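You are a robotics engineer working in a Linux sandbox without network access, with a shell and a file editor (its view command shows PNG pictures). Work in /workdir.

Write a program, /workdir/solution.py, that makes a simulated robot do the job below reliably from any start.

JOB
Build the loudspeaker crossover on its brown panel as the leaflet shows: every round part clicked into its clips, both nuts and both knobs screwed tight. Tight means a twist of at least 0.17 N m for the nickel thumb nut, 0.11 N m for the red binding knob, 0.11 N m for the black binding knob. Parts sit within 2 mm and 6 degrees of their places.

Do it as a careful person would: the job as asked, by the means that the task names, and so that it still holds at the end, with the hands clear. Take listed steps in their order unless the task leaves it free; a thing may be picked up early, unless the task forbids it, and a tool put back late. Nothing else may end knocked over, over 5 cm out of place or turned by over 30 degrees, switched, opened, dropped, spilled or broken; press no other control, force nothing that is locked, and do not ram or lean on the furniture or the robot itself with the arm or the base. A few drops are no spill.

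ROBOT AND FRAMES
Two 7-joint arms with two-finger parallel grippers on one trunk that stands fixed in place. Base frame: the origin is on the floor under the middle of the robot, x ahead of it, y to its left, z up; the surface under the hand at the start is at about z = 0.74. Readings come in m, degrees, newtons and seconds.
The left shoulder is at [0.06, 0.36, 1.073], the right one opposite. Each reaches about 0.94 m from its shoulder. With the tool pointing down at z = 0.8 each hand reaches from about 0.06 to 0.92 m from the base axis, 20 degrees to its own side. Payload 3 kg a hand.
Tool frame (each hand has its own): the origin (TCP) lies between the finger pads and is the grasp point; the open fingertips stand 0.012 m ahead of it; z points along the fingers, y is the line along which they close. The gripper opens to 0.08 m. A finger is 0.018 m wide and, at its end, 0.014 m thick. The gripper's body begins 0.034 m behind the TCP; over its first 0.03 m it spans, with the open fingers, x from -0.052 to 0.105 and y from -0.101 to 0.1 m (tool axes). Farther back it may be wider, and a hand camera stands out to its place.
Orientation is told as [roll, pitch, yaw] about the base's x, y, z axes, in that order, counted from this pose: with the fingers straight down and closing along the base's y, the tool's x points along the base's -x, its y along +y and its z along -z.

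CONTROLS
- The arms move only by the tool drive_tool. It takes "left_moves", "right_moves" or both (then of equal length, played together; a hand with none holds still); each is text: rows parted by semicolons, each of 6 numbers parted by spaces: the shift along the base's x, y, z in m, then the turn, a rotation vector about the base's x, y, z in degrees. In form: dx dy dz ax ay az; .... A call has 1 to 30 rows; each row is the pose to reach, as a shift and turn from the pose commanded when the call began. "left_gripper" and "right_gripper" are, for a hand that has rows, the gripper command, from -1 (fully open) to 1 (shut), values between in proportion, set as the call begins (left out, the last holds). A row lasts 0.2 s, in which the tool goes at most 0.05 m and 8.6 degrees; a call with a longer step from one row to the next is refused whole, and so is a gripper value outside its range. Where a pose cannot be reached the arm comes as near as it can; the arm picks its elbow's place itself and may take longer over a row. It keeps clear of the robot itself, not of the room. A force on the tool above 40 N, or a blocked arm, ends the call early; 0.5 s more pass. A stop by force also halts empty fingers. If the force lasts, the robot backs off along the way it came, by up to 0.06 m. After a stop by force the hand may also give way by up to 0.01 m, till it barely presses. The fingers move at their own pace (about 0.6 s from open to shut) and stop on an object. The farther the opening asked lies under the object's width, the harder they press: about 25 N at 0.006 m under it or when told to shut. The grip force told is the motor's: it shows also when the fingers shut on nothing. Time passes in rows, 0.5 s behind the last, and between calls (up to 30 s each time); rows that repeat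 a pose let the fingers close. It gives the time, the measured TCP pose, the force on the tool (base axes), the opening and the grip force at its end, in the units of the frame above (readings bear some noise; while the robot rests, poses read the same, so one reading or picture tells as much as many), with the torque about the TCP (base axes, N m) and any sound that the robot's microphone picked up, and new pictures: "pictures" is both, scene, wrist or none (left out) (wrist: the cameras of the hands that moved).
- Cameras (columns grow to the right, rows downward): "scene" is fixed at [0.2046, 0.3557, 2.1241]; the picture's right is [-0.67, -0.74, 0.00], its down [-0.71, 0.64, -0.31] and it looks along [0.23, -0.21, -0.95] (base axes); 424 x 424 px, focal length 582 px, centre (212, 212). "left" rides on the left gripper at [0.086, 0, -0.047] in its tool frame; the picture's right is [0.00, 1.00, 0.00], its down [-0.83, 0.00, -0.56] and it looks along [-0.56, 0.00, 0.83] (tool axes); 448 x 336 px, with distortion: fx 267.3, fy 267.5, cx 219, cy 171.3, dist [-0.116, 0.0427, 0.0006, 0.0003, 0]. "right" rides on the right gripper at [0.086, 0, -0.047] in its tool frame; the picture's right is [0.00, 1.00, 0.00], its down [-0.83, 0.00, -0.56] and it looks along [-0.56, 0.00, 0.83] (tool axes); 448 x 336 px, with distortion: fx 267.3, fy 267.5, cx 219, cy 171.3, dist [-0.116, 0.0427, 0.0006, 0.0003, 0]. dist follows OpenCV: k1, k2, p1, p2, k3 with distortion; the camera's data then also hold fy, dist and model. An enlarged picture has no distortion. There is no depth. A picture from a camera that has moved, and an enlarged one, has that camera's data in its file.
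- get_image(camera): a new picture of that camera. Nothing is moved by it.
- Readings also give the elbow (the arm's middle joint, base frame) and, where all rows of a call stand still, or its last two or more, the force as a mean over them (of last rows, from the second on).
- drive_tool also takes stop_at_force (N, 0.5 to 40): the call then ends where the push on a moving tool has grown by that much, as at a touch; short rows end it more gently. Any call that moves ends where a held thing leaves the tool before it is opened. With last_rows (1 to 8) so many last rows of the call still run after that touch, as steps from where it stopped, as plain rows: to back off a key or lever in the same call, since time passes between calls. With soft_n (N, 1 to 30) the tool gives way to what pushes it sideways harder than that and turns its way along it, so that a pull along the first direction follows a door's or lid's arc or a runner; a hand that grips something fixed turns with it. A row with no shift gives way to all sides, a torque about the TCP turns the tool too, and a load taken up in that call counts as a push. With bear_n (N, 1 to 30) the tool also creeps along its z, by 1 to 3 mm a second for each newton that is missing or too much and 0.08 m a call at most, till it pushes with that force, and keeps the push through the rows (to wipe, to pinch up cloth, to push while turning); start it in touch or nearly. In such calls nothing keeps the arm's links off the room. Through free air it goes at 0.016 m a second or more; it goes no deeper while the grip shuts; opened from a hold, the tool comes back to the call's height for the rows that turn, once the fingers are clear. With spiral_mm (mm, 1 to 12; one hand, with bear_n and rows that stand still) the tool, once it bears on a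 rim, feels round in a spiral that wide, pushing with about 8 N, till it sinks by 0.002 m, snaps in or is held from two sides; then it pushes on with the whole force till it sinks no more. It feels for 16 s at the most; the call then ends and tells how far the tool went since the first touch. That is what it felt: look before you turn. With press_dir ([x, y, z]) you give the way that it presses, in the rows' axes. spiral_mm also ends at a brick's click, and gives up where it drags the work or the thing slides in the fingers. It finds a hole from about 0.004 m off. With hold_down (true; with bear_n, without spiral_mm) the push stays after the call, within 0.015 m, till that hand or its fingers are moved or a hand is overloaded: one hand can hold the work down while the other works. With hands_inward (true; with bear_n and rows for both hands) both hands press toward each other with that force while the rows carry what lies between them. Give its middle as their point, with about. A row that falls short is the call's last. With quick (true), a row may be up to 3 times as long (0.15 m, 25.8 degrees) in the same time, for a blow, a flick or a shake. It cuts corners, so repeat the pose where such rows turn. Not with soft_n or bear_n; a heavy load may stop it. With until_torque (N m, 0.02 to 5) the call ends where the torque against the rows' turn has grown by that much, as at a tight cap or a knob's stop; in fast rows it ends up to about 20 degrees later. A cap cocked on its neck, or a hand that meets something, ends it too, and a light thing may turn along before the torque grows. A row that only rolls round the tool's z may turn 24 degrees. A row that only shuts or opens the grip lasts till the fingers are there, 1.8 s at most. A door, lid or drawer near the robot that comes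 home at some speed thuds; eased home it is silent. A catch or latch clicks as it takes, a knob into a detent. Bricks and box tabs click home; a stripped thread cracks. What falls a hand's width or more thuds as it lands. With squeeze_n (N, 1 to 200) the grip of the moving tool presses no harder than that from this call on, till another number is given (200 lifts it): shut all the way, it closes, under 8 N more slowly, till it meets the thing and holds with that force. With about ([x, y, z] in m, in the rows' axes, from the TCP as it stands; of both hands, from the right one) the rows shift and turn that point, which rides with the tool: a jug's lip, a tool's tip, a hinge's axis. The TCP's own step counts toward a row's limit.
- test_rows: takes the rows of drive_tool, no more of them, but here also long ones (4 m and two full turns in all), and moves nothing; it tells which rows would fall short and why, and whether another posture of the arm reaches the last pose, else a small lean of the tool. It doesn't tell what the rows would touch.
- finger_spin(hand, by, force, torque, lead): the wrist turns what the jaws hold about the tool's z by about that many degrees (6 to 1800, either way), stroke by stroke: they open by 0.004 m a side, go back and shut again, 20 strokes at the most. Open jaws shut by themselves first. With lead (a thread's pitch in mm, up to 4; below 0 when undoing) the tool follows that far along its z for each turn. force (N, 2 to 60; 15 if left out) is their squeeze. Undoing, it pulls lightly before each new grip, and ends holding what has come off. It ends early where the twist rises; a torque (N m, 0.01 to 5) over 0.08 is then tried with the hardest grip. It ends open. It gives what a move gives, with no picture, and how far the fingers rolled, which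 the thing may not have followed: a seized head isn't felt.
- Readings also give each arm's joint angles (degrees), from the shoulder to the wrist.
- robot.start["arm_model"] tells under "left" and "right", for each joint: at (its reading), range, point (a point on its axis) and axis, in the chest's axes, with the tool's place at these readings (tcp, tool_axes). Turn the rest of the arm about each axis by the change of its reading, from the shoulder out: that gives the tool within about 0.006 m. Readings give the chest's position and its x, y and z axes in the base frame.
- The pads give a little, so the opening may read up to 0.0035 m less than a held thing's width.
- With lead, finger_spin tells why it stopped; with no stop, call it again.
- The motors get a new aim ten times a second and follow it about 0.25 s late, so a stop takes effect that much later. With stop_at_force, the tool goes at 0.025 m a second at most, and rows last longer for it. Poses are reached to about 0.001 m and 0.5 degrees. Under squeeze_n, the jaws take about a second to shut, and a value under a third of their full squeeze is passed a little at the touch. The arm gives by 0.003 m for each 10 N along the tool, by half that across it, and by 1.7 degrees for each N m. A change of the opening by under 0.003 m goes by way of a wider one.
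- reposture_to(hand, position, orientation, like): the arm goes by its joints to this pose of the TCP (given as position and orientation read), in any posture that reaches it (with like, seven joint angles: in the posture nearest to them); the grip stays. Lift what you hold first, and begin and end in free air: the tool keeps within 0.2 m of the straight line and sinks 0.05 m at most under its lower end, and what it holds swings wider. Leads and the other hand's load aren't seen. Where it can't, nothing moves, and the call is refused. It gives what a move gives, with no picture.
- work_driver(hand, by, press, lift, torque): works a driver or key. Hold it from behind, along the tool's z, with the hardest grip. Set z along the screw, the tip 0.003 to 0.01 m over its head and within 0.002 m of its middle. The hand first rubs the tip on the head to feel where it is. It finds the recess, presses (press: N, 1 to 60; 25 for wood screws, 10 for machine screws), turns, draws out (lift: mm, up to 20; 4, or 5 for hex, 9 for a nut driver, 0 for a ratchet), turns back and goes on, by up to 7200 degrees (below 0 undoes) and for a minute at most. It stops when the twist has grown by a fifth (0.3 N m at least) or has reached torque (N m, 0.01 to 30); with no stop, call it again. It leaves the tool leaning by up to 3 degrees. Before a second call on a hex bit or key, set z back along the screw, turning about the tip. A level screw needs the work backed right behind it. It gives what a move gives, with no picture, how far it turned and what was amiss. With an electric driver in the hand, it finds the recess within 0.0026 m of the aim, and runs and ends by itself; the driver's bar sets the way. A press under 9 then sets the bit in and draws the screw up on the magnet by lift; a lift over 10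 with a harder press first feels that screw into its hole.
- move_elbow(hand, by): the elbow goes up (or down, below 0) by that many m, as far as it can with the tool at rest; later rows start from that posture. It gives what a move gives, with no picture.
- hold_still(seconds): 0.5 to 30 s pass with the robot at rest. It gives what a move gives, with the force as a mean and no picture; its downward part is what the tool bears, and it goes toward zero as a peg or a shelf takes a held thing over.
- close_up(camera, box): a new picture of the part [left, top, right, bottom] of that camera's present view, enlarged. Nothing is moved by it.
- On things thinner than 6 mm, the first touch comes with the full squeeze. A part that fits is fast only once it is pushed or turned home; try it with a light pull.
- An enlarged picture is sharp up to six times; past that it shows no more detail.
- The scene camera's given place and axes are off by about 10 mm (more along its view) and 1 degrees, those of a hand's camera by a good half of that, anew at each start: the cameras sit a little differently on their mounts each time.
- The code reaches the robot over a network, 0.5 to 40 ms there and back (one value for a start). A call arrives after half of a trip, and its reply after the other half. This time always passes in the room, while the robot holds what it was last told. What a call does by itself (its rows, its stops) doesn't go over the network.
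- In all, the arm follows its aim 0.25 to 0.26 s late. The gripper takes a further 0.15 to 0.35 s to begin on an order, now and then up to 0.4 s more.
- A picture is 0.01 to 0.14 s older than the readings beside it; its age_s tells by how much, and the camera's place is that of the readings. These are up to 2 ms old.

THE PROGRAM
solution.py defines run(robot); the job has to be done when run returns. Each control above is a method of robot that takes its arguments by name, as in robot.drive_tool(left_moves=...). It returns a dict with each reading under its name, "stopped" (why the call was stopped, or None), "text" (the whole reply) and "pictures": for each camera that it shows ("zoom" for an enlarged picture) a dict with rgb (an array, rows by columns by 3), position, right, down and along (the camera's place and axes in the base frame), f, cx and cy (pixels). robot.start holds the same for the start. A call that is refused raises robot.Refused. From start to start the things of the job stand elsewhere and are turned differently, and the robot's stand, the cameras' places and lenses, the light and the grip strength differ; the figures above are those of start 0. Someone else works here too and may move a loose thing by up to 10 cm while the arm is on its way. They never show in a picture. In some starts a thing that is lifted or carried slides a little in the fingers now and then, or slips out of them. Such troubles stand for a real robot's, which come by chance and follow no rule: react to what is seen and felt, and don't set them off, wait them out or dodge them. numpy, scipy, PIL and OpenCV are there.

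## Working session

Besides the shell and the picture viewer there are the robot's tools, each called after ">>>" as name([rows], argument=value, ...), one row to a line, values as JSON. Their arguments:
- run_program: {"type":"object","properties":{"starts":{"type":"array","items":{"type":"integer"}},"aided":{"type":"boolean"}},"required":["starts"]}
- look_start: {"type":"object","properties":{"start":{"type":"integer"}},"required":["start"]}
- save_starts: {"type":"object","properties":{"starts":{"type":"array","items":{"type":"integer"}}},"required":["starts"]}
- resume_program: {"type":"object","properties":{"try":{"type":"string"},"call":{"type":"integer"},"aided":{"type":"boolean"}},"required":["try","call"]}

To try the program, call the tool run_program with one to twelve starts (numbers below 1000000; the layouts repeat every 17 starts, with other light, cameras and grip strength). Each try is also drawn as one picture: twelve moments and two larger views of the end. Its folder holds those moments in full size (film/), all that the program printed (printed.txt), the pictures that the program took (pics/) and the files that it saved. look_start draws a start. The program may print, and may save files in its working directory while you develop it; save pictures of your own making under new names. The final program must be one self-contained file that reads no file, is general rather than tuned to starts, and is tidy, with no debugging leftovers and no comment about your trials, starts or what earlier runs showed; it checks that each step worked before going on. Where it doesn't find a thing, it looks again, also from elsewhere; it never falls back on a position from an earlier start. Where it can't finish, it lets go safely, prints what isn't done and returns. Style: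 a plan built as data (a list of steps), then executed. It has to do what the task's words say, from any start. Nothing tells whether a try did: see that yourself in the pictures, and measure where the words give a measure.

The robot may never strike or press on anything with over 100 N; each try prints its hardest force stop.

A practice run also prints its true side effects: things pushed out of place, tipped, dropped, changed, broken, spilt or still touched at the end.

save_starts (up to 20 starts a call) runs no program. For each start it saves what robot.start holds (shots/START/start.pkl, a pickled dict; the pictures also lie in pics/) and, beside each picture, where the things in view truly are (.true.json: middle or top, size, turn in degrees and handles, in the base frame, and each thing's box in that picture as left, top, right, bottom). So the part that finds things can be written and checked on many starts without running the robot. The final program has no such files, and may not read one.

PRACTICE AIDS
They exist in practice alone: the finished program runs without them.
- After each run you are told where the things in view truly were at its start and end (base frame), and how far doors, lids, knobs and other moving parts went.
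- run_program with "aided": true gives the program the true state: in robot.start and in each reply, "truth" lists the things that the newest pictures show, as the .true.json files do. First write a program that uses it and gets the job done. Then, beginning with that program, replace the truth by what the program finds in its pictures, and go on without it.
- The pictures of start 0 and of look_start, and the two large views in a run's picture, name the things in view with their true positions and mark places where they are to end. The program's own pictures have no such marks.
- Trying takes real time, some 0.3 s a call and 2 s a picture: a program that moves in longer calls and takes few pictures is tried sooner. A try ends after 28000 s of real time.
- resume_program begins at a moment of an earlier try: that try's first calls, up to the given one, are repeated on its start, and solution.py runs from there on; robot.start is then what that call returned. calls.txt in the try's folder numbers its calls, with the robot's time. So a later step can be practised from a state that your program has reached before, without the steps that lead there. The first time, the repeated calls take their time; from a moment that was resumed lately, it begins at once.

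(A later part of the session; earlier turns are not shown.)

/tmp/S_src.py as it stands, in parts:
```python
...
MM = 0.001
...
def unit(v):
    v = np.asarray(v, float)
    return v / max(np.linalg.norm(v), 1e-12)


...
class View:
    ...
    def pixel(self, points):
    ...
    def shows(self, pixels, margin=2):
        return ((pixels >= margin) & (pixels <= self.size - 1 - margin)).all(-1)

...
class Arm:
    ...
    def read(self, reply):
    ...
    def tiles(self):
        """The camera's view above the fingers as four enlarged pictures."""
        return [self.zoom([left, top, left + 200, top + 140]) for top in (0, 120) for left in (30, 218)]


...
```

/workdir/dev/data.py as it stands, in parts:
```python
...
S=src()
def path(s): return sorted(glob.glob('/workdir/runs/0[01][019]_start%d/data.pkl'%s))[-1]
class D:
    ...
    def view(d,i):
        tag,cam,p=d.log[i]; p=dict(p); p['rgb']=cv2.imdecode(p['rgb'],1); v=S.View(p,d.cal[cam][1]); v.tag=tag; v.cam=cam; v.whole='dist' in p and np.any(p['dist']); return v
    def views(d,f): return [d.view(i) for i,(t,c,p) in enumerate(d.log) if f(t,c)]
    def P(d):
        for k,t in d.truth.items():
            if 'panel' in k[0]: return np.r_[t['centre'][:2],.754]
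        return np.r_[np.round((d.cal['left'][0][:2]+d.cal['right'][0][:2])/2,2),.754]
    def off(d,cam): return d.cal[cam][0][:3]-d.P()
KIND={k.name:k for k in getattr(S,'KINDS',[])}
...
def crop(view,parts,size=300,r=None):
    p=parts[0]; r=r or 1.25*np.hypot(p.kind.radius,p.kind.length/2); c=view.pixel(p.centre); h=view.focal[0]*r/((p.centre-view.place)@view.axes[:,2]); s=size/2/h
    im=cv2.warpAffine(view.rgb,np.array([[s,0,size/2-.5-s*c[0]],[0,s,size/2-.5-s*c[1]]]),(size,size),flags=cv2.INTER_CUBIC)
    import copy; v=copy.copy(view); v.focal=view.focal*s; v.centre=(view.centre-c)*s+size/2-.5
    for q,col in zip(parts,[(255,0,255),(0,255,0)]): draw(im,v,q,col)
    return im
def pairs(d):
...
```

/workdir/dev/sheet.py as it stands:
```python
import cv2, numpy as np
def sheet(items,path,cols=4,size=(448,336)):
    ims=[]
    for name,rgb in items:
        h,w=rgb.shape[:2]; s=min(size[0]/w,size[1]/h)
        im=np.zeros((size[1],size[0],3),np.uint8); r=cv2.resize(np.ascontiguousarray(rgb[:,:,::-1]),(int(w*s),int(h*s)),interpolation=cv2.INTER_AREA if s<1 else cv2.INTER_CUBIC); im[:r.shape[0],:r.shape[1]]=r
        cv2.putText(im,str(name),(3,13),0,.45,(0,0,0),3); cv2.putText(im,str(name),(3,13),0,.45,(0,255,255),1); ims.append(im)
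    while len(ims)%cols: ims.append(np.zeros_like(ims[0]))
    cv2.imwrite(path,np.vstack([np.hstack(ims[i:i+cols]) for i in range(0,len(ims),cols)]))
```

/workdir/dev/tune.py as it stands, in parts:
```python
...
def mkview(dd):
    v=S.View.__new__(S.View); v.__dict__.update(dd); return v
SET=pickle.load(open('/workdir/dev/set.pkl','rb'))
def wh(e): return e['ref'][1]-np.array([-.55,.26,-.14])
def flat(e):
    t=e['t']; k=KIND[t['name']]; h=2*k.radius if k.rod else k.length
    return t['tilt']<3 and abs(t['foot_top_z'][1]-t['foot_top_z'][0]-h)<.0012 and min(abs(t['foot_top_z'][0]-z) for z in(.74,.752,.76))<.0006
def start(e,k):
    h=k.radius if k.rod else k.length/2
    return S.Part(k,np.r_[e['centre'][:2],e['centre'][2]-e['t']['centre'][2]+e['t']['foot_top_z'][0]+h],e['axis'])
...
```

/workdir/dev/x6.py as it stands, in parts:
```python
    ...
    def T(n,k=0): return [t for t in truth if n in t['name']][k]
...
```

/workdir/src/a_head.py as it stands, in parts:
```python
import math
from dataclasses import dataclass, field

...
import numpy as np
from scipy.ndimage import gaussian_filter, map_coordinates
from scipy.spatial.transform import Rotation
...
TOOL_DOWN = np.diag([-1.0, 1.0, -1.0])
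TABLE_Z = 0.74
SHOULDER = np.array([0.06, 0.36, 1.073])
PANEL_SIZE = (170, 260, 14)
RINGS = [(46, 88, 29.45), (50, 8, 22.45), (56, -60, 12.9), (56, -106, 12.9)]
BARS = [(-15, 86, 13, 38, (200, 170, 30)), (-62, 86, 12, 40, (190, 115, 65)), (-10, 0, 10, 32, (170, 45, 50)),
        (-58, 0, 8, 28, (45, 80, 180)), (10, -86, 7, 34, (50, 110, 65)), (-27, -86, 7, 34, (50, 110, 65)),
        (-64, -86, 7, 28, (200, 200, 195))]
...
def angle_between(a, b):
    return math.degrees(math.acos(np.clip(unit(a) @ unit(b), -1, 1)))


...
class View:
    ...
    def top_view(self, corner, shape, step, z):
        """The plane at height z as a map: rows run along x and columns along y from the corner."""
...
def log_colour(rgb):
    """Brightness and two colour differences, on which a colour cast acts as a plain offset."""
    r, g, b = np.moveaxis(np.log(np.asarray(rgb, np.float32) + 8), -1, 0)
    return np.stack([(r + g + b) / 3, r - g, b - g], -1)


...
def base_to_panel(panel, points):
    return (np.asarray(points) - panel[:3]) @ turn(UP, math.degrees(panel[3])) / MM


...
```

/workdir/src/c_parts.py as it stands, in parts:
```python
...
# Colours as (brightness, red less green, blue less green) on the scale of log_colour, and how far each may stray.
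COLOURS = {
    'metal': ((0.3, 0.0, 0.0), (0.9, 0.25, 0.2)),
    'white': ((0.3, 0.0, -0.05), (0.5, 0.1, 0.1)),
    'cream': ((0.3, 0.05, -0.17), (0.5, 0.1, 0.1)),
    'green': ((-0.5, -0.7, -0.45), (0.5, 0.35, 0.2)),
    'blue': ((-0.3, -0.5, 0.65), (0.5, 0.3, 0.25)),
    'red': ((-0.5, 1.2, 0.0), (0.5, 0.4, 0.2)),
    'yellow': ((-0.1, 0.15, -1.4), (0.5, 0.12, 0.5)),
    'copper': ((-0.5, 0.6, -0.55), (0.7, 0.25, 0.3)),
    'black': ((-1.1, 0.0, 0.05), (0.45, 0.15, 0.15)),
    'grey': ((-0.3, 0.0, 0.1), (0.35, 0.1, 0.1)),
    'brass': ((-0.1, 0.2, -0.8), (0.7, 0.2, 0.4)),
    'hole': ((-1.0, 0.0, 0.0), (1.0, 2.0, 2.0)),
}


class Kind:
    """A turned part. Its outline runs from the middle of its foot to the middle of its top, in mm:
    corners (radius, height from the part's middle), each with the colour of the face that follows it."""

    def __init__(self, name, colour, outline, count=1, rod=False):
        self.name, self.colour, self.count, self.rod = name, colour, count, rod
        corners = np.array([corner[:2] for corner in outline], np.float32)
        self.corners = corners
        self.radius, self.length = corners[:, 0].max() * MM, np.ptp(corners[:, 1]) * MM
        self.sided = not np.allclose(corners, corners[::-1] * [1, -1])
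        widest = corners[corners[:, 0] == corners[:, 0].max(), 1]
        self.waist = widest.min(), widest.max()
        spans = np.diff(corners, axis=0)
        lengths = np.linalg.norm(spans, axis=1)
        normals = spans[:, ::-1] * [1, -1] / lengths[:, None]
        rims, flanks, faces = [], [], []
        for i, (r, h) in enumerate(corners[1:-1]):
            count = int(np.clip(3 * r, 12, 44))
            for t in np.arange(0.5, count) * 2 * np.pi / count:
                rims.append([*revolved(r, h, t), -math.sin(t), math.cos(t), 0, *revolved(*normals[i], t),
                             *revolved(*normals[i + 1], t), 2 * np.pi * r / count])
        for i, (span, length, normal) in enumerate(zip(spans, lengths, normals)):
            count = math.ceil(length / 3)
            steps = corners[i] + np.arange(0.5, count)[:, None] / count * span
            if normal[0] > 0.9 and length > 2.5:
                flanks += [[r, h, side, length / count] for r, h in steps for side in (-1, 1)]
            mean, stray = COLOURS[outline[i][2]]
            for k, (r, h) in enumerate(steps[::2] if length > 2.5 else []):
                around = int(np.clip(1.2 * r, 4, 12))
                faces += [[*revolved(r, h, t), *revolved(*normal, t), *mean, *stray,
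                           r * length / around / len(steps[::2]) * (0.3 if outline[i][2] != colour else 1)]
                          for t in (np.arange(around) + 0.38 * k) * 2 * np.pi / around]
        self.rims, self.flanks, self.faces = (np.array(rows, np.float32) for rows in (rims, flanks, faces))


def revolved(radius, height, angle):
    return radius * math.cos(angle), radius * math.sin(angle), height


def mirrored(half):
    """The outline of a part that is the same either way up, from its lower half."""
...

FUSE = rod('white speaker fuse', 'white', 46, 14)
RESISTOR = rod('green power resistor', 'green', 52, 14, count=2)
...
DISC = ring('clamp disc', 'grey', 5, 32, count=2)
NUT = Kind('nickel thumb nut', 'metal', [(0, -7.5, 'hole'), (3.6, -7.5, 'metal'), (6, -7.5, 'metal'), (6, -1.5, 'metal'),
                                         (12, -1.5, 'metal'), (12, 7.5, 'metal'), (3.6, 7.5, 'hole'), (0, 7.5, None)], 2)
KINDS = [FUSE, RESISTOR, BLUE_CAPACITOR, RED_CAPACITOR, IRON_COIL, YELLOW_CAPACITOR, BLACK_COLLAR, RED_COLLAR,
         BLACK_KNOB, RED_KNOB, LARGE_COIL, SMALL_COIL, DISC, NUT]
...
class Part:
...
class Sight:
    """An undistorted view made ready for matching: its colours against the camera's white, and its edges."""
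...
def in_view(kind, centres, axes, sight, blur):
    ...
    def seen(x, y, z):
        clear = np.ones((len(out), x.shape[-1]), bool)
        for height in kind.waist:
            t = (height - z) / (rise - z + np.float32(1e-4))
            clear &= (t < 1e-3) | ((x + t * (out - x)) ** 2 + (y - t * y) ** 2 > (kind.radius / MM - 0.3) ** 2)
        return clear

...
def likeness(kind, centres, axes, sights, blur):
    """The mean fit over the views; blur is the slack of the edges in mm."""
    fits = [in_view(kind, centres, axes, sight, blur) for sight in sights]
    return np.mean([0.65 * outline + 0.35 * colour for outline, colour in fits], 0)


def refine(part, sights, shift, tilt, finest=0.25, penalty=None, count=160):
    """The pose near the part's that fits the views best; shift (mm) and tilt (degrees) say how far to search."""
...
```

View /workdir/v/a.png

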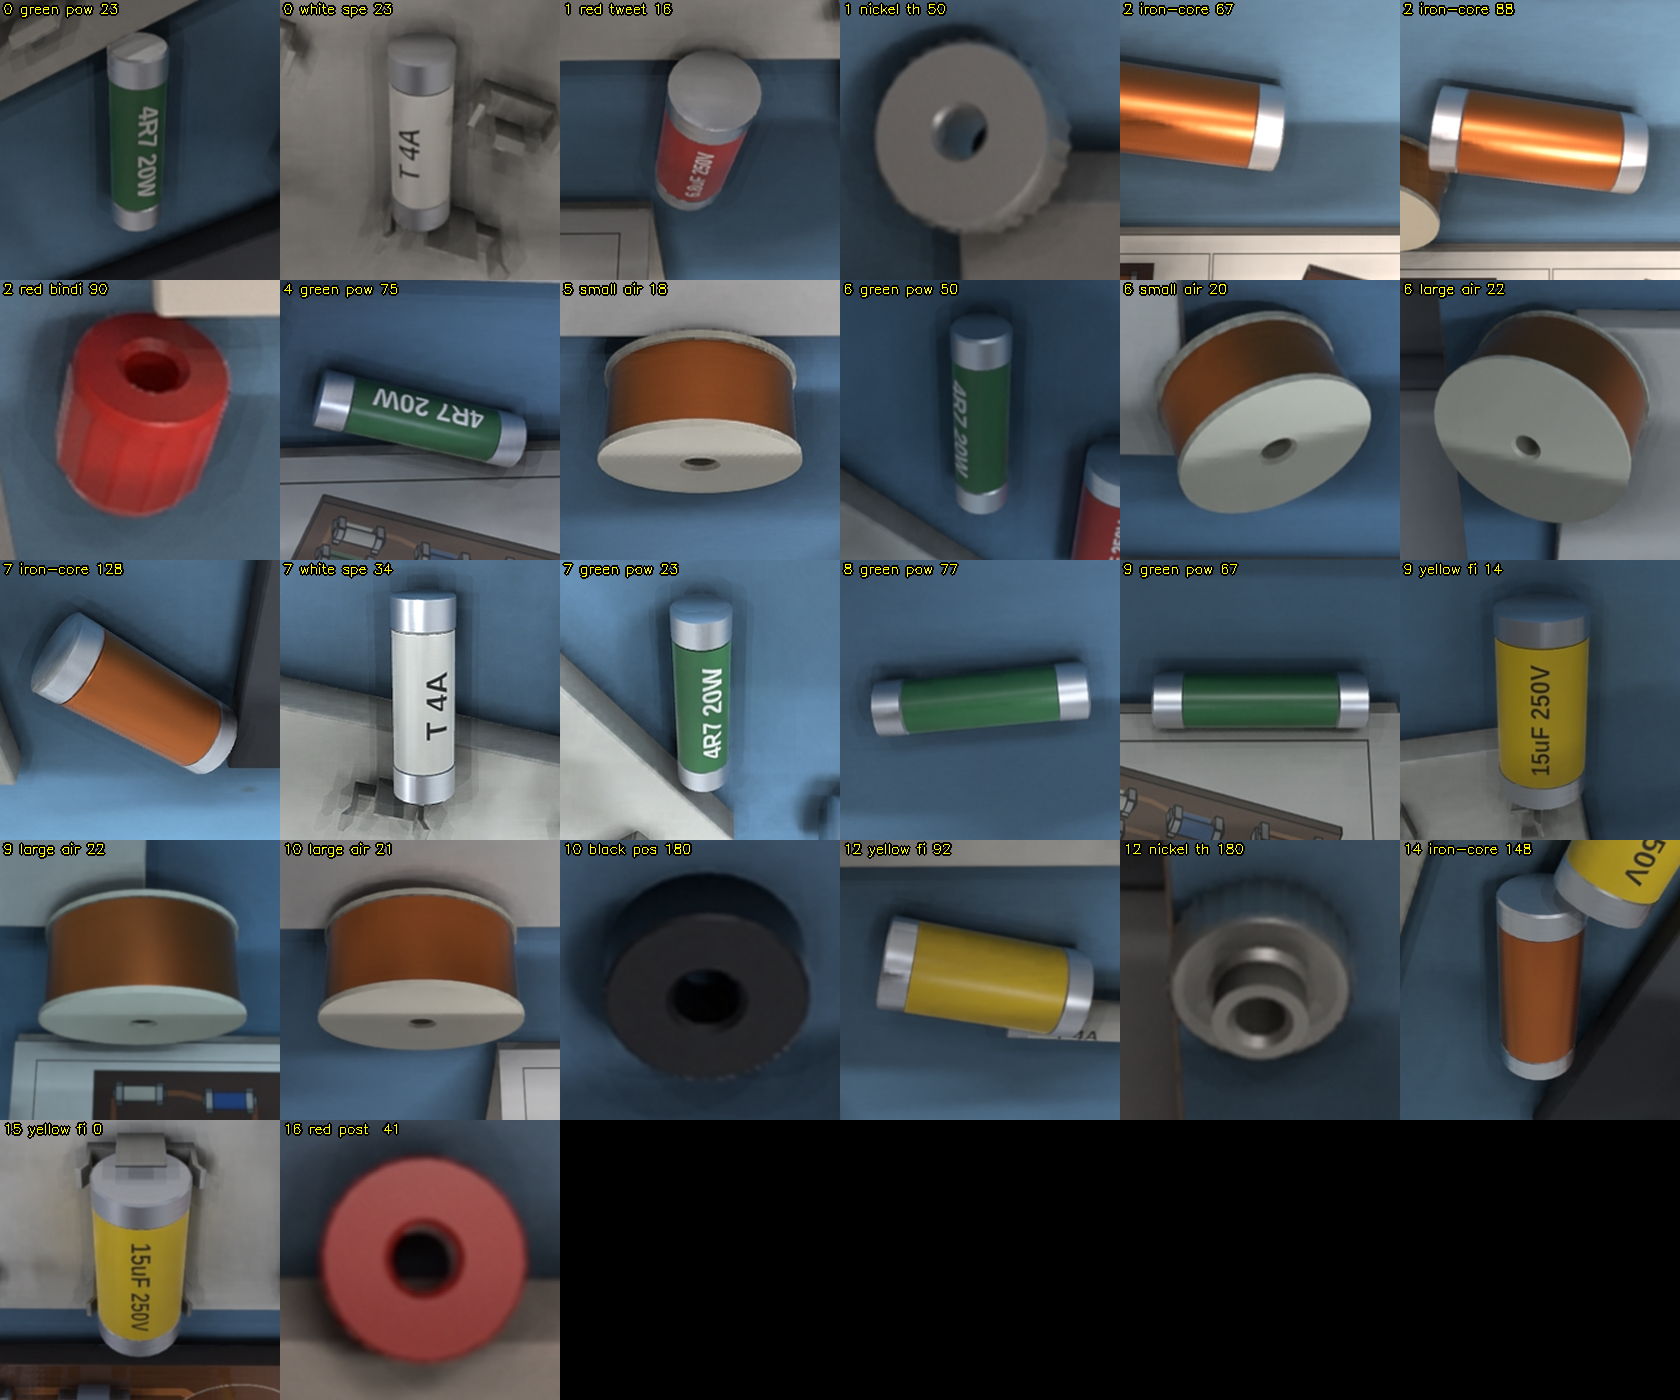

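```bash
cd /workdir && python3 - <<'EOF'
s=open('src/c_parts.py').read()
a=s.index("class Kind:"); b=s.index("FUSE = rod(")
new='''class Kind:
    """A turned part of a length along its axis and a width across it, in mm. Its outline runs from the middle of its
    foot to that of its top: corners (radius, height from the middle), each with the colour of the face that follows."""

    def __init__(self, name, colour, length, width, outline, count=1):
        self.name, self.colour, self.count = name, colour, count
        self.length, self.radius, self.rod = length * MM, width / 2 * MM, length > 2 * width
        corners = np.array([corner[:2] for corner in outline], np.float32)
        self.sided = not np.allclose(corners, corners[::-1] * [1, -1])
        self.waist = corners[corners[:, 0] > width / 2 - 0.8][[0, -1]]
        spans = np.diff(corners, axis=0)
        lengths = np.linalg.norm(spans, axis=1)
        normals = spans[:, ::-1] * [1, -1] / lengths[:, None]
        rims, flanks, faces = [], [], []
        for i, (r, h) in enumerate(corners[1:-1]):
            count = int(np.clip(3 * r, 12, 44))
            for t in np.arange(0.5, count) * 2 * np.pi / count:
                rims.append([*revolved(r, h, t), -math.sin(t), math.cos(t), 0, *revolved(*normals[i], t),
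                             *revolved(*normals[i + 1], t), 2 * np.pi * r / count])
        for i in np.flatnonzero(lengths > 1.7):
            count = math.ceil(lengths[i] / 3)
            steps = corners[i] + np.arange(0.5, count)[:, None] / count * spans[i]
            if normals[i, 0] > 0.9:
                flanks += [[r, h, side, lengths[i] / count] for r, h in steps for side in (-1, 1)]
            mean, stray = COLOURS[outline[i][2]]
            for k, (r, h) in enumerate(steps[::2]):
                around = int(np.clip(1.2 * r, 4, 12))
                area = r * lengths[i] / around / len(steps[::2])
                faces += [[*revolved(r, h, t), *revolved(*normals[i], t), *mean, *stray, area / math.sqrt(stray[0] * stray[1])]
                          for t in (np.arange(around) + 0.38 * k) * 2 * np.pi / around]
        self.rims, self.flanks, self.faces = (np.array(rows, np.float32) for rows in (rims, flanks, faces))


def revolved(radius, height, angle):
    return radius * math.cos(angle), radius * math.sin(angle), height


def mirrored(half):
    """The outline of a part that is the same either way up, from its lower half."""
    return half + [(r, -h, half[max(i - 1, 0)][2]) for i, (r, h, _) in reversed(list(enumerate(half)))]


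def rod(name, colour, length, width, count=1):
    r, h = width / 2 - 0.2, length / 2 - 0.3
    return Kind(name, colour, length, width, mirrored([(0, -h, 'metal'), (r, -h, 'metal'), (r - 0.05, 7 - h, colour)]),
                count)


def ring(name, colour, length, width, count=1):
    r, h = width / 2 - 0.15, length / 2 - 0.3
    return Kind(name, colour, length, width, mirrored([(0, -h, 'hole'), (3.3, -h, colour), (r, -h, colour)]), count)


def air_coil(name, length, width):
    r, h = width / 2, length / 2 - 0.2
    return Kind(name, 'cream', length, width,
                mirrored([(0, -h, 'hole'), (3.5, -h, 'cream'), (r, -h, 'cream'), (r - 1, 1.2 - h, 'copper')]))


def knob(name, colour):
    return Kind(name, colour, 18, 18, [(0, -8.7, 'hole'), (3.5, -8.7, colour), (8.85, -8.5, colour), (8.85, 5.5, colour),
                                       (7.65, 8.7, colour), (3.5, 8.8, 'brass'), (1.75, 8.8, 'hole'), (0, 8.8, None)])


'''
s=s[:a]+new+s[b:]
a=s.index("NUT = Kind("); b=s.index("KINDS = [")
s=s[:a]+'''NUT = Kind('nickel thumb nut', 'metal', 15, 24,
           [(0, -7.4, 'hole'), (3.6, -7.4, 'metal'), (5.8, -7.3, 'metal'), (5.9, -1.3, 'metal'), (11.9, -1.2, 'metal'),
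            (11.35, 7.35, 'metal'), (3.6, 7.5, 'hole'), (0, 7.5, None)], count=2)
'''+s[b:]
s=s.replace('''        for height in kind.waist:
            t = (height - z) / (rise - z + np.float32(1e-4))
            clear &= (t < 1e-3) | ((x + t * (out - x)) ** 2 + (y - t * y) ** 2 > (kind.radius / MM - 0.3) ** 2)''','''        for radius, height in kind.waist:
            t = (height - z) / (rise - z + np.float32(1e-4))
            clear &= (t < 1e-3) | ((x + t * (out - x)) ** 2 + (y - t * y) ** 2 > (radius - 0.3) ** 2)''')
open('src/c_parts.py','w').write(s)
EOF
cat > /tmp/a.py <<'EOF'
import sys; sys.path.insert(0,'/workdir/dev')
from tune import *
import collections
C=collections.defaultdict(list); inv={tuple(np.float32(v[0]+v[1])):k for k,v in S.COLOURS.items()}
for e in SET:
    if not flat(e): continue
    k=KIND[e['t']['name']]; ss=[S.Sight(mkview(v),wh(e)) for v in e['views']]
    p=S.refine(start(e,k),ss,1,3,.25)
    if p.match<.55: print(e['s'],k.name,p.match); continue
    for s in ss:
        a=p.axis; eye=s.view.place-p.centre; e1=S.unit(eye-(eye@a)*a); F=np.c_[e1,np.cross(a,e1),a]; E=eye@F*1000
        f=k.faces; d=E-f[:,:3]; vis=(d*f[:,3:6]).sum(1)/np.linalg.norm(d,axis=1)>.3
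        if k is S.NUT: vis&=f[:,2]>0
        px=s.view.pixel(p.centre+f[:,:3]@F.T/1000).round().astype(int); vis&=s.view.shows(px)
        for row,q in zip(f[vis],px[vis]):
            m=inv[tuple(row[6:12])]; C[m+('_nut' if k is S.NUT else '_air' if k.colour=='cream' else '_rod' if k.rod else '')].append(s.colour[q[1],q[0]])
for m in sorted(C):
    c=np.array(C[m]); print(m.ljust(11),len(c),*[np.percentile(c[:,j],[5,25,50,75,95]).round(2) for j in range(3)])
EOF
python3 /tmp/a.py
```

```text
2 iron-cored coil 0.5043185353279114
4 nickel thumb nut 0.5354703664779663
14 large air coil 0.5236912369728088
14 large air coil 0.3574485778808594
14 large air coil 0.07879039645195007
black       899 [-1.57 -1.18 -0.94 -0.85 -0.75] [-0.3  -0.21 -0.02 -0.01  0.01] [0.01 0.04 0.06 0.19 0.23]
blue_rod    662 [-0.75 -0.5  -0.39 -0.28  0.09] [-0.63 -0.52 -0.45 -0.36 -0.09] [0.2  0.47 0.53 0.55 0.58]
brass       168 [-0.46 -0.36 -0.29 -0.18 -0.07] [0.16 0.2  0.22 0.24 0.28] [-0.86 -0.84 -0.78 -0.71 -0.57]
copper_air  544 [-1.08 -0.91 -0.77 -0.52 -0.34] [0.18 0.25 0.31 0.43 0.54] [-0.51 -0.37 -0.29 -0.21 -0.11]
copper_rod  960 [-0.93 -0.68 -0.5  -0.41 -0.28] [0.29 0.49 0.56 0.57 0.58] [-0.61 -0.59 -0.55 -0.42 -0.19]
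cream_air   2474 [0.03 0.16 0.35 0.43 0.52] [-0.    0.    0.01  0.01  0.02] [-0.09 -0.08 -0.07 -0.07 -0.06]
green_rod   1165 [-0.87 -0.65 -0.52 -0.35  0.31] [-0.62 -0.55 -0.48 -0.34 -0.06] [-0.38 -0.33 -0.29 -0.18 -0.03]
grey        2108 [-0.63 -0.47 -0.4  -0.33 -0.28] [-0.06 -0.05 -0.05 -0.04 -0.03] [0.04 0.08 0.09 0.09 0.1 ]
hole        696 [-2.32 -1.81 -1.53 -1.15  0.07] [-0.16 -0.04 -0.    0.88  1.61] [-0.99 -0.12  0.01  0.08  0.2 ]
hole_air    232 [-0.86 -0.65 -0.49 -0.28 -0.15] [0.01 0.02 0.02 0.03 0.04] [-0.16 -0.14 -0.12 -0.11 -0.08]
hole_nut    248 [-0.89 -0.67 -0.55 -0.23  0.49] [-0.03 -0.02 -0.02 -0.01  0.  ] [-0.04 -0.02 -0.02 -0.    0.01]
metal_nut   1509 [-0.42 -0.06  0.1   0.16  0.26] [-0.27 -0.03 -0.02 -0.02  0.  ] [-0.03 -0.01  0.    0.01  0.16]
metal_rod   4813 [-0.57 -0.3  -0.05  0.17  0.33] [-0.31 -0.27 -0.04 -0.02  0.  ] [-0.    0.03  0.06  0.2   0.23]
red         1347 [-1.08 -0.81 -0.61 -0.49 -0.36] [0.64 0.91 1.06 1.12 1.17] [-0.07 -0.05 -0.02  0.12  0.18]
red_rod     774 [-0.83 -0.62 -0.52 -0.39 -0.02] [0.36 0.72 0.87 0.97 1.05] [-0.05 -0.04 -0.02  0.01  0.12]
white_rod   531 [-0.05  0.2   0.32  0.42  0.55] [-0.03 -0.01  0.    0.01  0.01] [-0.04 -0.03 -0.02 -0.01  0.01]
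yellow_rod  847 [-0.5  -0.27 -0.16 -0.06  0.06] [0.12 0.14 0.15 0.16 0.17] [-1.3  -1.16 -1.05 -0.92 -0.68]
```

```bash
cd /workdir && python3 - <<'EOF'
s=open('src/c_parts.py').read()
a=s.index("COLOURS = {"); b=s.index("class Kind:")
s=s[:a]+'''COLOURS = {
    'metal': ((0.0, -0.08, 0.06), (0.5, 0.17, 0.12)),
    'nickel': ((0.15, -0.02, 0.0), (0.45, 0.07, 0.07)),
    'white': ((0.3, 0.0, -0.02), (0.3, 0.06, 0.06)),
    'cream': ((0.3, 0.01, -0.075), (0.3, 0.05, 0.04)),
    'grey': ((-0.4, -0.05, 0.08), (0.24, 0.06, 0.06)),
    'black': ((-1.1, -0.08, 0.1), (0.35, 0.15, 0.1)),
    'green': ((-0.5, -0.47, -0.28), (0.35, 0.15, 0.11)),
    'blue': ((-0.4, -0.45, 0.52), (0.35, 0.15, 0.1)),
    'red': ((-0.6, 0.98, 0.02), (0.35, 0.25, 0.13)),
    'yellow': ((-0.16, 0.15, -1.05), (0.35, 0.07, 0.22)),
    'copper': ((-0.55, 0.47, -0.44), (0.45, 0.17, 0.17)),
    'brass': ((-0.3, 0.22, -0.75), (0.35, 0.12, 0.2)),
    'hole': ((-1.2, 0.0, 0.0), (0.9, 2.0, 2.0)),
}


'''+s[b:]
a=s.index("NUT = Kind("); b=s.index("KINDS = [")
s=s[:a]+'''NUT = Kind('nickel thumb nut', 'nickel', 15, 24,
           [(0, -7.4, 'hole'), (3.6, -7.4, 'nickel'), (5.8, -7.3, 'metal'), (5.9, -1.3, 'nickel'), (11.9, -1.2, 'metal'),
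            (11.35, 7.35, 'nickel'), (3.6, 7.5, 'hole'), (0, 7.5, None)], count=2)
'''+s[b:]
open('src/c_parts.py','w').write(s)
EOF
cat > /tmp/a.py <<'EOF'
import sys; sys.path.insert(0,'/workdir/dev')
from data import *
for s in (14,7):
  d=D(s); P=d.P()
  a=[v for v in d.views(lambda t,c:t=='survey3') if v.whole]
  best=[]
  for slope in np.arange(45,75,1.):
    for foot in np.arange(.21,.24,.001):
        u,y=np.meshgrid(np.arange(.01,.11,.001),np.arange(-.04,.04,.001),indexing='ij')
        X=np.stack([P[0]+foot+u*np.cos(np.radians(slope)),P[1]+y,.74+u*np.sin(np.radians(slope))],-1)
        ims=[cv2.remap(v.rgb,*np.float32(v.pixel(X+d.off(v.cam))).transpose(2,0,1),1).mean(2).ravel() for v in a]
        best.append((np.corrcoef(*ims)[0,1],slope,foot))
  print(sorted(best)[-3:])
EOF
python3 /tmp/a.py
```

```text
[(np.float64(0.391026976267978), np.float64(46.0), np.float64(0.21)), (np.float64(0.3920782807312849), np.float64(45.0), np.float64(0.211)), (np.float64(0.3962923957994166), np.float64(45.0), np.float64(0.21))]
[(np.float64(0.9093515699615201), np.float64(54.0), np.float64(0.216)), (np.float64(0.9095552454568329), np.float64(52.0), np.float64(0.214)), (np.float64(0.9098219466819062), np.float64(53.0), np.float64(0.215))]
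```

```bash
cd /workdir
cat > src/d_table.py <<'EOF'


# ---------------------------------------------------------------- the table and what lies on it

def joined(tiles):
    """One view from enlarged pictures that a camera took from one place."""
    first, focal = tiles[0], 560.0
    spans = np.array([(np.array([[0, 0], tile.size - 1]) - tile.centre) / tile.focal for tile in tiles]) * focal
    low, high = spans[:, 0].min(0), spans[:, 1].max(0)
    size = tuple((high - low).astype(int))
    total, cover = 0, 1e-6
    for tile in tiles:
        gain = focal / tile.focal
        warp = np.c_[np.diag(gain), -tile.centre * gain - low]
        fade = np.outer(*(np.minimum(np.arange(n), np.arange(n)[::-1]).clip(1, 30) - 1 for n in tile.size[::-1]))
        fade = cv2.warpAffine(np.float32(fade), warp, size)[..., None]
        total, cover = total + fade * cv2.warpAffine(tile.rgb, warp, size), cover + fade
    view = copy.copy(first)
    view.rgb, view.size = np.uint8(total / cover), np.array(size)
    view.focal, view.centre = np.array([focal, focal]), -low
    return view, cv2.erode(np.uint8(cover[..., 0] > 0.5), np.ones((9, 9)), borderValue=0) > 0


def surface(part, spacing=1.0):
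    """Points all over a part."""
    corners = part.kind.corners
    along = np.r_[0, np.cumsum(np.linalg.norm(np.diff(corners, axis=0), axis=1))]
    r, h = (np.interp(np.r_[np.arange(0, along[-1], spacing), along], along, corners[:, k]) for k in (0, 1))
    angles = np.arange(0, 2 * np.pi, spacing * MM / part.kind.radius)
    circle = np.c_[np.cos(angles), np.sin(angles)] @ np.linalg.svd(part.axis[None])[2][1:]
    return part.centre + (r[:, None, None] * circle + h[:, None, None] * part.axis).reshape(-1, 3) * MM


def reach_down(kind, axes):
    """How far under its middle a part's lowest point lies."""
    cos = axes[..., 2, None]
    return (kind.corners[:, 0] * np.sqrt(np.maximum(1 - cos ** 2, 0)) - kind.corners[:, 1] * cos).max(-1) * MM


def disc(radius):
    return cv2.getStructuringElement(cv2.MORPH_ELLIPSE, (2 * radius + 1, 2 * radius + 1))


def grown(mask, radius):
    return cv2.dilate(np.uint8(mask), disc(radius)) > 0


class Table:
    """A map of the table, from views of it: what is bare, what is tray, and how high the rest may stand."""
    STEP, SHAPE = 2 * MM, (400, 620)

    def __init__(self, panel, sights):
        self.sights = sights
        self.corner = panel[:2] - [0.36, 0.58]
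        self.xy = self.corner + np.moveaxis(np.indices(self.SHAPE), 0, -1) * self.STEP
        tints = np.vstack([sight.colour[::8, ::8][sight.valid[::8, ::8]] for sight in sights])
        counts, *bins = np.histogram2d(tints[:, 1], tints[:, 2], np.arange(-1.5, 1.5, 0.06))
        counts[22:28, 22:28] = 0
        peak = np.array(np.unravel_index(counts.argmax(), counts.shape)) * 0.06 - 1.47
        tint = np.median(tints[np.linalg.norm(tints[:, 1:] - peak, axis=1) < 0.1], 0)
        self.bare, self.tray = np.zeros((2, *self.SHAPE), bool)
        for sight in sights:
            off = sight.colour - tint
            bare = (np.linalg.norm(off[..., 1:], axis=2) < 0.11) & (np.abs(off[..., 0] + 0.15) < 0.65)
            plain = ~grown(np.linalg.norm(sight.edges, axis=2) > 0.6, 3)
            tray = plain & (np.linalg.norm(sight.colour[..., 1:], axis=2) < 0.1) & (sight.colour[..., 0] > -0.3)
            self.bare |= self.laid(sight, cv2.morphologyEx(np.uint8(bare), cv2.MORPH_OPEN, disc(3)), TABLE_Z) > 0
            self.tray |= self.laid(sight, cv2.morphologyEx(np.uint8(tray), cv2.MORPH_OPEN, disc(4)), TRAY_Z) > 0
        self.tray &= ~self.bare
        self.slope = self.leaflets(panel)
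        self.ground = None

    def laid(self, sight, image, z):
        """An image of that view laid on the map at a height; zero where the view doesn't reach."""
        pixels = np.float32(sight.view.pixel(np.dstack([self.xy, np.full(self.SHAPE, z)])))
        return cv2.remap(image * sight.valid, pixels, None, cv2.INTER_NEAREST)

    def cells(self, points):
        at = np.rint((points[..., :2] - self.corner) / self.STEP).astype(int)
        return at[..., 0].clip(0, self.SHAPE[0] - 1), at[..., 1].clip(0, self.SHAPE[1] - 1)

    def leaflets(self, panel):
        """The height of what leans behind the work: it rises from where the bare table is last seen."""
        x = self.xy[..., 0]
        foot = np.where(grown(~grown(~self.bare, 1), 1), x, 0).max(0) + self.STEP
        foot = grey_closing(np.where(foot > panel[0] + 0.1, foot, x.max()), 45)
        return np.where(x >= foot, np.minimum(TABLE_Z + 0.004 + LEAFLET_SLOPE * (x - foot), TABLE_Z + LEAFLET_HEIGHT), 0)

    def on_panel(self, panel, margin=0):
        local = base_to_panel(panel, np.dstack([self.xy, np.zeros(self.SHAPE)]))
        return (np.abs(local[..., :2]) < np.array(PANEL_SIZE[:2]) / 2 + margin).all(-1)

    def settle(self, parts):
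        """Works out the ground's height, also where nothing but these parts hid it."""
        other = np.zeros(self.SHAPE, bool)
        for sight in self.sights:
            shown = np.ones(sight.valid.shape, np.uint8)
            for part in parts:
                pixels = sight.view.pixel(surface(part, 3.0))
                if sight.view.shows(pixels).any():
                    cv2.fillConvexPoly(shown, cv2.convexHull(np.int32(pixels.round())), 0)
            shown = cv2.erode(shown, disc(7))
            other |= (self.laid(sight, shown, TABLE_Z) > 0) & (self.laid(sight, shown, TRAY_Z) > 0)
        near_parts = grown(self.with_parts(np.zeros(self.SHAPE), parts) > 0, 10)
        known = self.bare | self.tray
        nearest = tuple(distance_transform_edt(~known, return_distances=False, return_indices=True))
        level = np.where(self.tray, TRAY_Z, TABLE_Z)
        self.ground = np.where(known | (near_parts & ~other), level[nearest], TABLE_Z + UNKNOWN_HEIGHT)
        self.ground[~known & grown(self.bare, 4) & grown(self.tray, 4)] = TRAY_Z
        self.ground = np.where(self.slope > 0, self.slope, self.ground)

    def with_parts(self, heights, parts):
        heights = heights.copy()
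        for part in parts:
            points = surface(part)
            np.maximum.at(heights, self.cells(points), points[:, 2])
        return heights

    def sights_on(self, point, count=3):
        """The nearest views that show a point well."""
        def shows(sight):
            pixels = sight.view.pixel(point + 0.018 * np.array([[1, 0, 0], [-1, 0, 0], [0, 1, 0], [0, -1, 0]]))
            return sight.view.shows(pixels).all() and sight.valid[tuple(np.int32(pixels).T[::-1])].all()

        return sorted(filter(shows, self.sights), key=lambda sight: np.linalg.norm(sight.view.place - point))[:count]

    def leads(self, kind, allowed):
        """Places where something stands that has a part's colour, the likeliest first."""
        mean, stray = COLOURS[kind.colour]
        alike = [np.float32(1.001 / (1 + (((sight.colour - mean) / stray) ** 2).sum(2) ** 2 / 9)) for sight in self.sights]
        top = 1.7 * kind.radius if kind.rod else kind.length
        score = 0
        for z in (TABLE_Z + top, TRAY_Z + top):
            maps = np.array([self.laid(sight, image, z) for sight, image in zip(self.sights, alike)])
            score = np.maximum(score, maps.sum(0) / np.maximum((maps > 0).sum(0), 1))
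        score = cv2.GaussianBlur(np.float32(score * allowed), (0, 0), 0.4 * kind.radius / self.STEP)
        for _ in range(70):
            _, best, _, at = cv2.minMaxLoc(score)
            if best < 0.2:
                break
            yield self.xy[at[::-1]]
            cv2.circle(score, at, round(max(0.012, 0.35 * kind.length, 0.8 * kind.radius) / self.STEP), 0, -1)

    def search(self, kind, allowed, count):
        """The best finds of a kind of part among the allowed cells."""
        rough = []
        for spot in self.leads(kind, allowed):
            sights = self.sights_on(np.r_[spot, TRAY_Z])
            if sights:
                rough.append((guesses(kind, spot, sights), sights))
        rough.sort(key=lambda find: -find[0][0].match)
        finds = []
        for first, sights in rough[:count + 4]:
            part = max((refine(guess, sights, 2.5, 12, 0.5, resting(kind)) for guess in first), key=lambda p: p.match)
            finds.append(right_way_up(part, sights, 0.5))
        return finds

    def find_parts(self, panel, wanted, fitted):
        """Finds the loose parts, so many of each kind as wanted tells; it looks on the panel last."""
        parts = []
        standing = ~self.bare & ~self.tray & ~grown(self.slope > TABLE_Z + 0.03, 1)
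        standing = cv2.morphologyEx(np.uint8(standing), cv2.MORPH_CLOSE, disc(6)) > 0
        for area in (~self.on_panel(panel, 2), self.on_panel(panel, 12)):
            for kind in sorted(wanted, key=lambda kind: (kind.colour in ('white', 'nickel'), -kind.radius)):
                missing = wanted[kind] - sum(part.kind is kind for part in parts)
                if not missing:
                    continue
                taken = self.with_parts(np.zeros(self.SHAPE), parts + fitted) > 0
                for part in sorted(self.search(kind, standing & area & ~taken, missing), key=lambda p: -p.match):
                    if missing and part.match > FOUND and not any(overlap(part, other) for other in parts + fitted):
                        parts.append(part)
                        missing -= 1
        return parts


def inside(part, points):
    along = (points - part.centre) @ part.axis
    out = np.linalg.norm(points - part.centre - along[:, None] * part.axis, axis=1)
    return (np.abs(along) < part.kind.length / 2) & (out < part.kind.radius)


def overlap(part, other):
    return any(inside(b, a.centre + 0.7 * (surface(a, 4.0) - a.centre)).mean() > 0.15
               for a, b in ((part, other), (other, part)))


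def resting(kind):
    """A penalty on poses that reach into the table or hang far over it."""
    def penalty(centres, axes):
        foot = centres[:, 2] - reach_down(kind, axes) - TABLE_Z
        return 30 * np.maximum(-foot - 0.001, 0) + 10 * np.maximum(foot - 0.028, 0)
    return penalty


def guesses(kind, spot, sights, scatter=6.0):
    """The likeliest poses of a part near a spot, best first: one lying flat and two at any lean."""
    chance = np.random.default_rng(1)
    flat, count = 700, 1400
    axes = chance.normal(size=(count, 3))
    axes[:, 2] *= 0.25 if kind.rod else 1.5
    axes[:flat] *= [1, 1, 0] if kind.rod else [0, 0, 1]
    axes /= np.linalg.norm(axes, axis=1, keepdims=True)
    foot = chance.choice([TABLE_Z, TRAY_Z, TRAY_Z + (0.004 if kind.rod else 0.008)], count, p=[0.5, 0.35, 0.15])
    centres = np.c_[spot + chance.normal(size=(count, 2)) * scatter * MM, foot + reach_down(kind, axes)]
    scores = likeness(kind, centres, axes, sights, 2.0)
    best = [scores[:flat].argmax(), *(flat + np.argsort(-scores[flat:])[:2])]
    return sorted((Part(kind, centres[i], axes[i], scores[i]) for i in best), key=lambda part: -part.match)


def right_way_up(part, sights, finest):
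    """For a part with a top and a foot: the better of its pose and the one upside down."""
    if not part.kind.sided:
        return part
    waist = part.kind.waist[:, 1].mean() * MM * part.axis
    flipped = refine(Part(part.kind, part.centre + 2 * waist, -part.axis), sights, 1.5, 8, finest, resting(part.kind))
    return max(part, flipped, key=lambda p: p.match)
EOF
python3 - <<'EOF'
s=open('/workdir/src/a_head.py').read()
s=s.replace("import math\n","import copy\nimport math\n",1).replace("import gaussian_filter, map_coordinates","import distance_transform_edt, gaussian_filter, grey_closing, map_coordinates")
s=s.replace("TABLE_Z = 0.74\n","TABLE_Z = 0.74\nTRAY_Z = 0.752\nUNKNOWN_HEIGHT = 0.036\nLEAFLET_SLOPE, LEAFLET_HEIGHT = 1.4, 0.27\nFOUND = 0.5\n")
open('/workdir/src/a_head.py','w').write(s)
s=open('/workdir/src/c_parts.py').read()
s=s.replace("        self.sided =","        self.corners = corners\n        self.sided =")
open('/workdir/src/c_parts.py','w').write(s)
EOF
cat > dev/tsurvey.py <<'EOF'
import sys,time; sys.path.insert(0,'/workdir/dev')
from data import *
def whiteof(d,c):
    P=d.cal[c][0]; pan=[]
    for v in d.views(lambda t,cc: t=='cal' and cc==c)[:9]:
        im,seen=v.top_view(P[:2]-[.08,.125],(80,125),.002,P[2]); pan.append(S.log_colour(im)[seen])
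    return np.median(np.vstack(pan),0)-np.array([-.55,.26,-.14])
def table(s):
    d=D(s); sights=[]
    for c in('left','right'):
        W=whiteof(d,c)
        for i in range(4):
            v,valid=S.joined([v for v in d.views(lambda t,cc:t=='survey%d'%i and cc==c) if not v.whole]); v.place=v.place-d.off(c); sights.append(S.Sight(v,W,valid))
    P=np.r_[d.P(),0]
    return d,P,S.Table(P,sights)
def mapimg(T,parts):
    H=T.with_parts(T.ground,parts); im=cv2.applyColorMap(np.uint8(np.clip((H-.74)/.06,0,1)*255),cv2.COLORMAP_VIRIDIS)[...,::-1].copy()
    im[T.with_parts(np.zeros(T.SHAPE),parts)>0]=(255,60,60); return im[::-1,::-1]
if __name__=='__main__':
  items=[]
  for s in map(int,sys.argv[2:]):
    t0=time.time(); d,P,T=table(s); t1=time.time()
    parts=T.find_parts(P,{k:k.count for k in S.KINDS},[]); t2=time.time(); T.settle(parts)
    out=[]
    for p in parts:
        tr=[t for t in d.truth.values() if t['name']==p.kind.name]
        e=min([np.linalg.norm(p.centre-t['centre'])*1000 for t in tr],default=-1); tilt=S.angle_between(p.axis,S.UP); tilt=abs(tilt-90) if p.kind.rod else tilt if p.kind.sided else min(tilt,180-tilt)
        if e>2 or tilt>6 or p.match<.62: out.append('%s %.2f e%.1f t%.0f'%(p.kind.name[:11],p.match,e,tilt))
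    print(s,len(parts),'t %.0f %.0f %.0f'%(t1-t0,t2-t1,time.time()-t2),[k.name for k in S.KINDS if sum(p.kind is k for p in parts)<k.count],out,flush=True)
    items.append((s,mapimg(T,parts)))
  sheet(items,'v/%s.png'%sys.argv[1],cols=3 if len(items)>2 else len(items),size=(620,400))
EOF
(python3 dev/tsurvey.py b 9 10 11 12 13 14 15 16 > /tmp/b.txt 2>&1 &) ; python3 dev/tsurvey.py a 0 1 2 3 4 5 6 7 8; cat /tmp/b.txt
```

```text
0 17 t 1 25 0 [] ['clamp disc 0.88 e219.2 t51', 'clamp disc 0.87 e284.0 t51', 'black post  0.82 e192.7 t63', 'black bindi 0.71 e258.7 t113', 'blue film c 0.60 e0.5 t0', 'nickel thum 0.73 e131.6 t51']
1 17 t 1 24 0 [] ['clamp disc 0.90 e299.5 t52', 'clamp disc 0.90 e241.3 t52', 'iron-cored  0.61 e0.6 t0', 'red tweeter 0.75 e0.6 t15', 'black bindi 0.74 e-1.0 t50', 'nickel thum 0.74 e158.5 t52', 'nickel thum 0.73 e122.9 t52']
2 16 t 1 24 0 ['iron-cored coil'] ['clamp disc 0.89 e207.9 t51', 'clamp disc 0.89 e229.9 t50', 'red post co 0.84 e2.8 t16', 'black bindi 0.73 e181.1 t112', 'red binding 0.73 e0.8 t88', 'blue film c 0.57 e1.1 t0', 'green power 0.57 e0.9 t0', 'nickel thum 0.75 e303.8 t129', 'white speak 0.82 e2.7 t0']
3 17 t 1 23 0 [] ['clamp disc 0.77 e686.7 t49', 'clamp disc 0.76 e730.1 t49', 'black bindi 0.70 e395.3 t120', 'green power 0.55 e0.6 t0', 'nickel thum 0.73 e265.8 t52', 'white speak 0.61 e209.7 t21']
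4 17 t 1 25 0 [] ['clamp disc 0.84 e2.8 t2', 'black post  0.84 e440.4 t65', 'green power 0.60 e0.9 t1', 'green power 0.55 e0.9 t0', 'nickel thum 0.75 e495.3 t129', 'nickel thum 0.73 e465.8 t129', 'white speak 0.71 e524.6 t16']
5 17 t 1 26 0 [] ['small air c 0.81 e0.4 t16', 'clamp disc 0.89 e192.6 t52', 'clamp disc 0.86 e272.4 t55', 'black bindi 0.76 e237.5 t113', 'green power 0.52 e0.7 t1', 'white speak 0.55 e440.4 t5']
6 17 t 1 26 0 [] ['large air c 0.82 e2.1 t21', 'small air c 0.80 e0.9 t20', 'clamp disc 0.77 e761.1 t50', 'clamp disc 0.77 e745.8 t51', 'black post  0.76 e186.6 t64', 'black bindi 0.73 e-1.0 t49', 'blue film c 0.50 e0.4 t1', 'green power 0.57 e0.3 t0', 'nickel thum 0.73 e306.7 t130']
7 17 t 1 27 0 [] ['clamp disc 0.89 e285.6 t52', 'clamp disc 0.84 e199.5 t50', 'black bindi 0.73 e-1.0 t113', 'green power 0.59 e6.0 t5', 'nickel thum 0.72 e237.6 t129', 'white speak 0.70 e265.1 t14']
8 17 t 1 25 0 [] ['clamp disc 0.76 e770.3 t49', 'clamp disc 0.75 e769.4 t49', 'black post  0.84 e151.3 t64', 'black bindi 0.74 e-1.0 t113', 'blue film c 0.53 e0.7 t0', 'green power 0.60 e0.8 t0', 'green power 0.55 e0.9 t0', 'nickel thum 0.68 e400.0 t129', 'nickel thum 0.64 e417.3 t130']
9 17 t 1 25 0 [] ['large air c 0.78 e0.6 t20', 'clamp disc 0.78 e702.6 t49', 'yellow film 0.69 e0.4 t13', 'blue film c 0.62 e0.8 t0', 'green power 0.55 e4.6 t1', 'green power 0.52 e0.9 t1', 'nickel thum 0.73 e257.8 t129', 'nickel thum 0.71 e218.8 t129', 'white speak 0.68 e420.8 t14']
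10 17 t 1 24 0 [] ['large air c 0.78 e0.8 t19', 'clamp disc 0.87 e209.9 t51', 'clamp disc 0.87 e210.4 t51', 'black post  0.83 e74.0 t65', 'black bindi 0.70 e-1.0 t120', 'nickel thum 0.77 e184.9 t130']
11 17 t 1 21 0 [] ['clamp disc 0.91 e214.6 t52', 'clamp disc 0.90 e237.0 t52', 'black post  0.83 e468.2 t63', 'black bindi 0.72 e-1.0 t50', 'green power 0.57 e9.0 t2', 'green power 0.51 e0.3 t0', 'nickel thum 0.74 e235.2 t129', 'white speak 0.71 e506.1 t15']
12 17 t 1 23 0 [] ['clamp disc 0.89 e250.3 t52', 'clamp disc 0.77 e729.9 t49', 'black post  0.80 e234.8 t63', 'black bindi 0.73 e-1.0 t118', 'green power 0.60 e0.9 t0', 'nickel thum 0.74 e206.5 t52', 'white speak 0.69 e191.7 t15']
13 17 t 1 24 0 [] ['clamp disc 0.78 e692.2 t48', 'clamp disc 0.74 e745.9 t47', 'black post  0.80 e214.1 t65', 'black bindi 0.73 e-1.0 t113', 'nickel thum 0.70 e203.2 t129']
14 17 t 1 25 0 [] ['clamp disc 0.88 e295.7 t52', 'clamp disc 0.88 e270.8 t52', 'black post  0.85 e503.1 t65', 'black bindi 0.74 e232.5 t50', 'green power 0.60 e0.5 t0', 'nickel thum 0.70 e181.3 t129']
15 17 t 1 27 0 [] ['clamp disc 0.89 e192.0 t62', 'clamp disc 0.89 e226.8 t52', 'black bindi 0.70 e-1.0 t113', 'green power 0.61 e0.5 t0', 'green power 0.52 e1.2 t0', 'white speak 0.56 e378.6 t10']
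16 17 t 1 26 0 [] ['clamp disc 0.78 e677.2 t48', 'clamp disc 0.76 e737.9 t49', 'black post  0.80 e589.3 t49', 'red post co 0.81 e669.2 t71', 'black bindi 0.70 e-1.0 t50', 'green power 0.59 e0.8 t0', 'green power 0.54 e1.0 t1', 'nickel thum 0.85 e8.6 t25', 'nickel thum 0.83 e9.2 t3', 'white speak 0.61 e548.7 t2']
```

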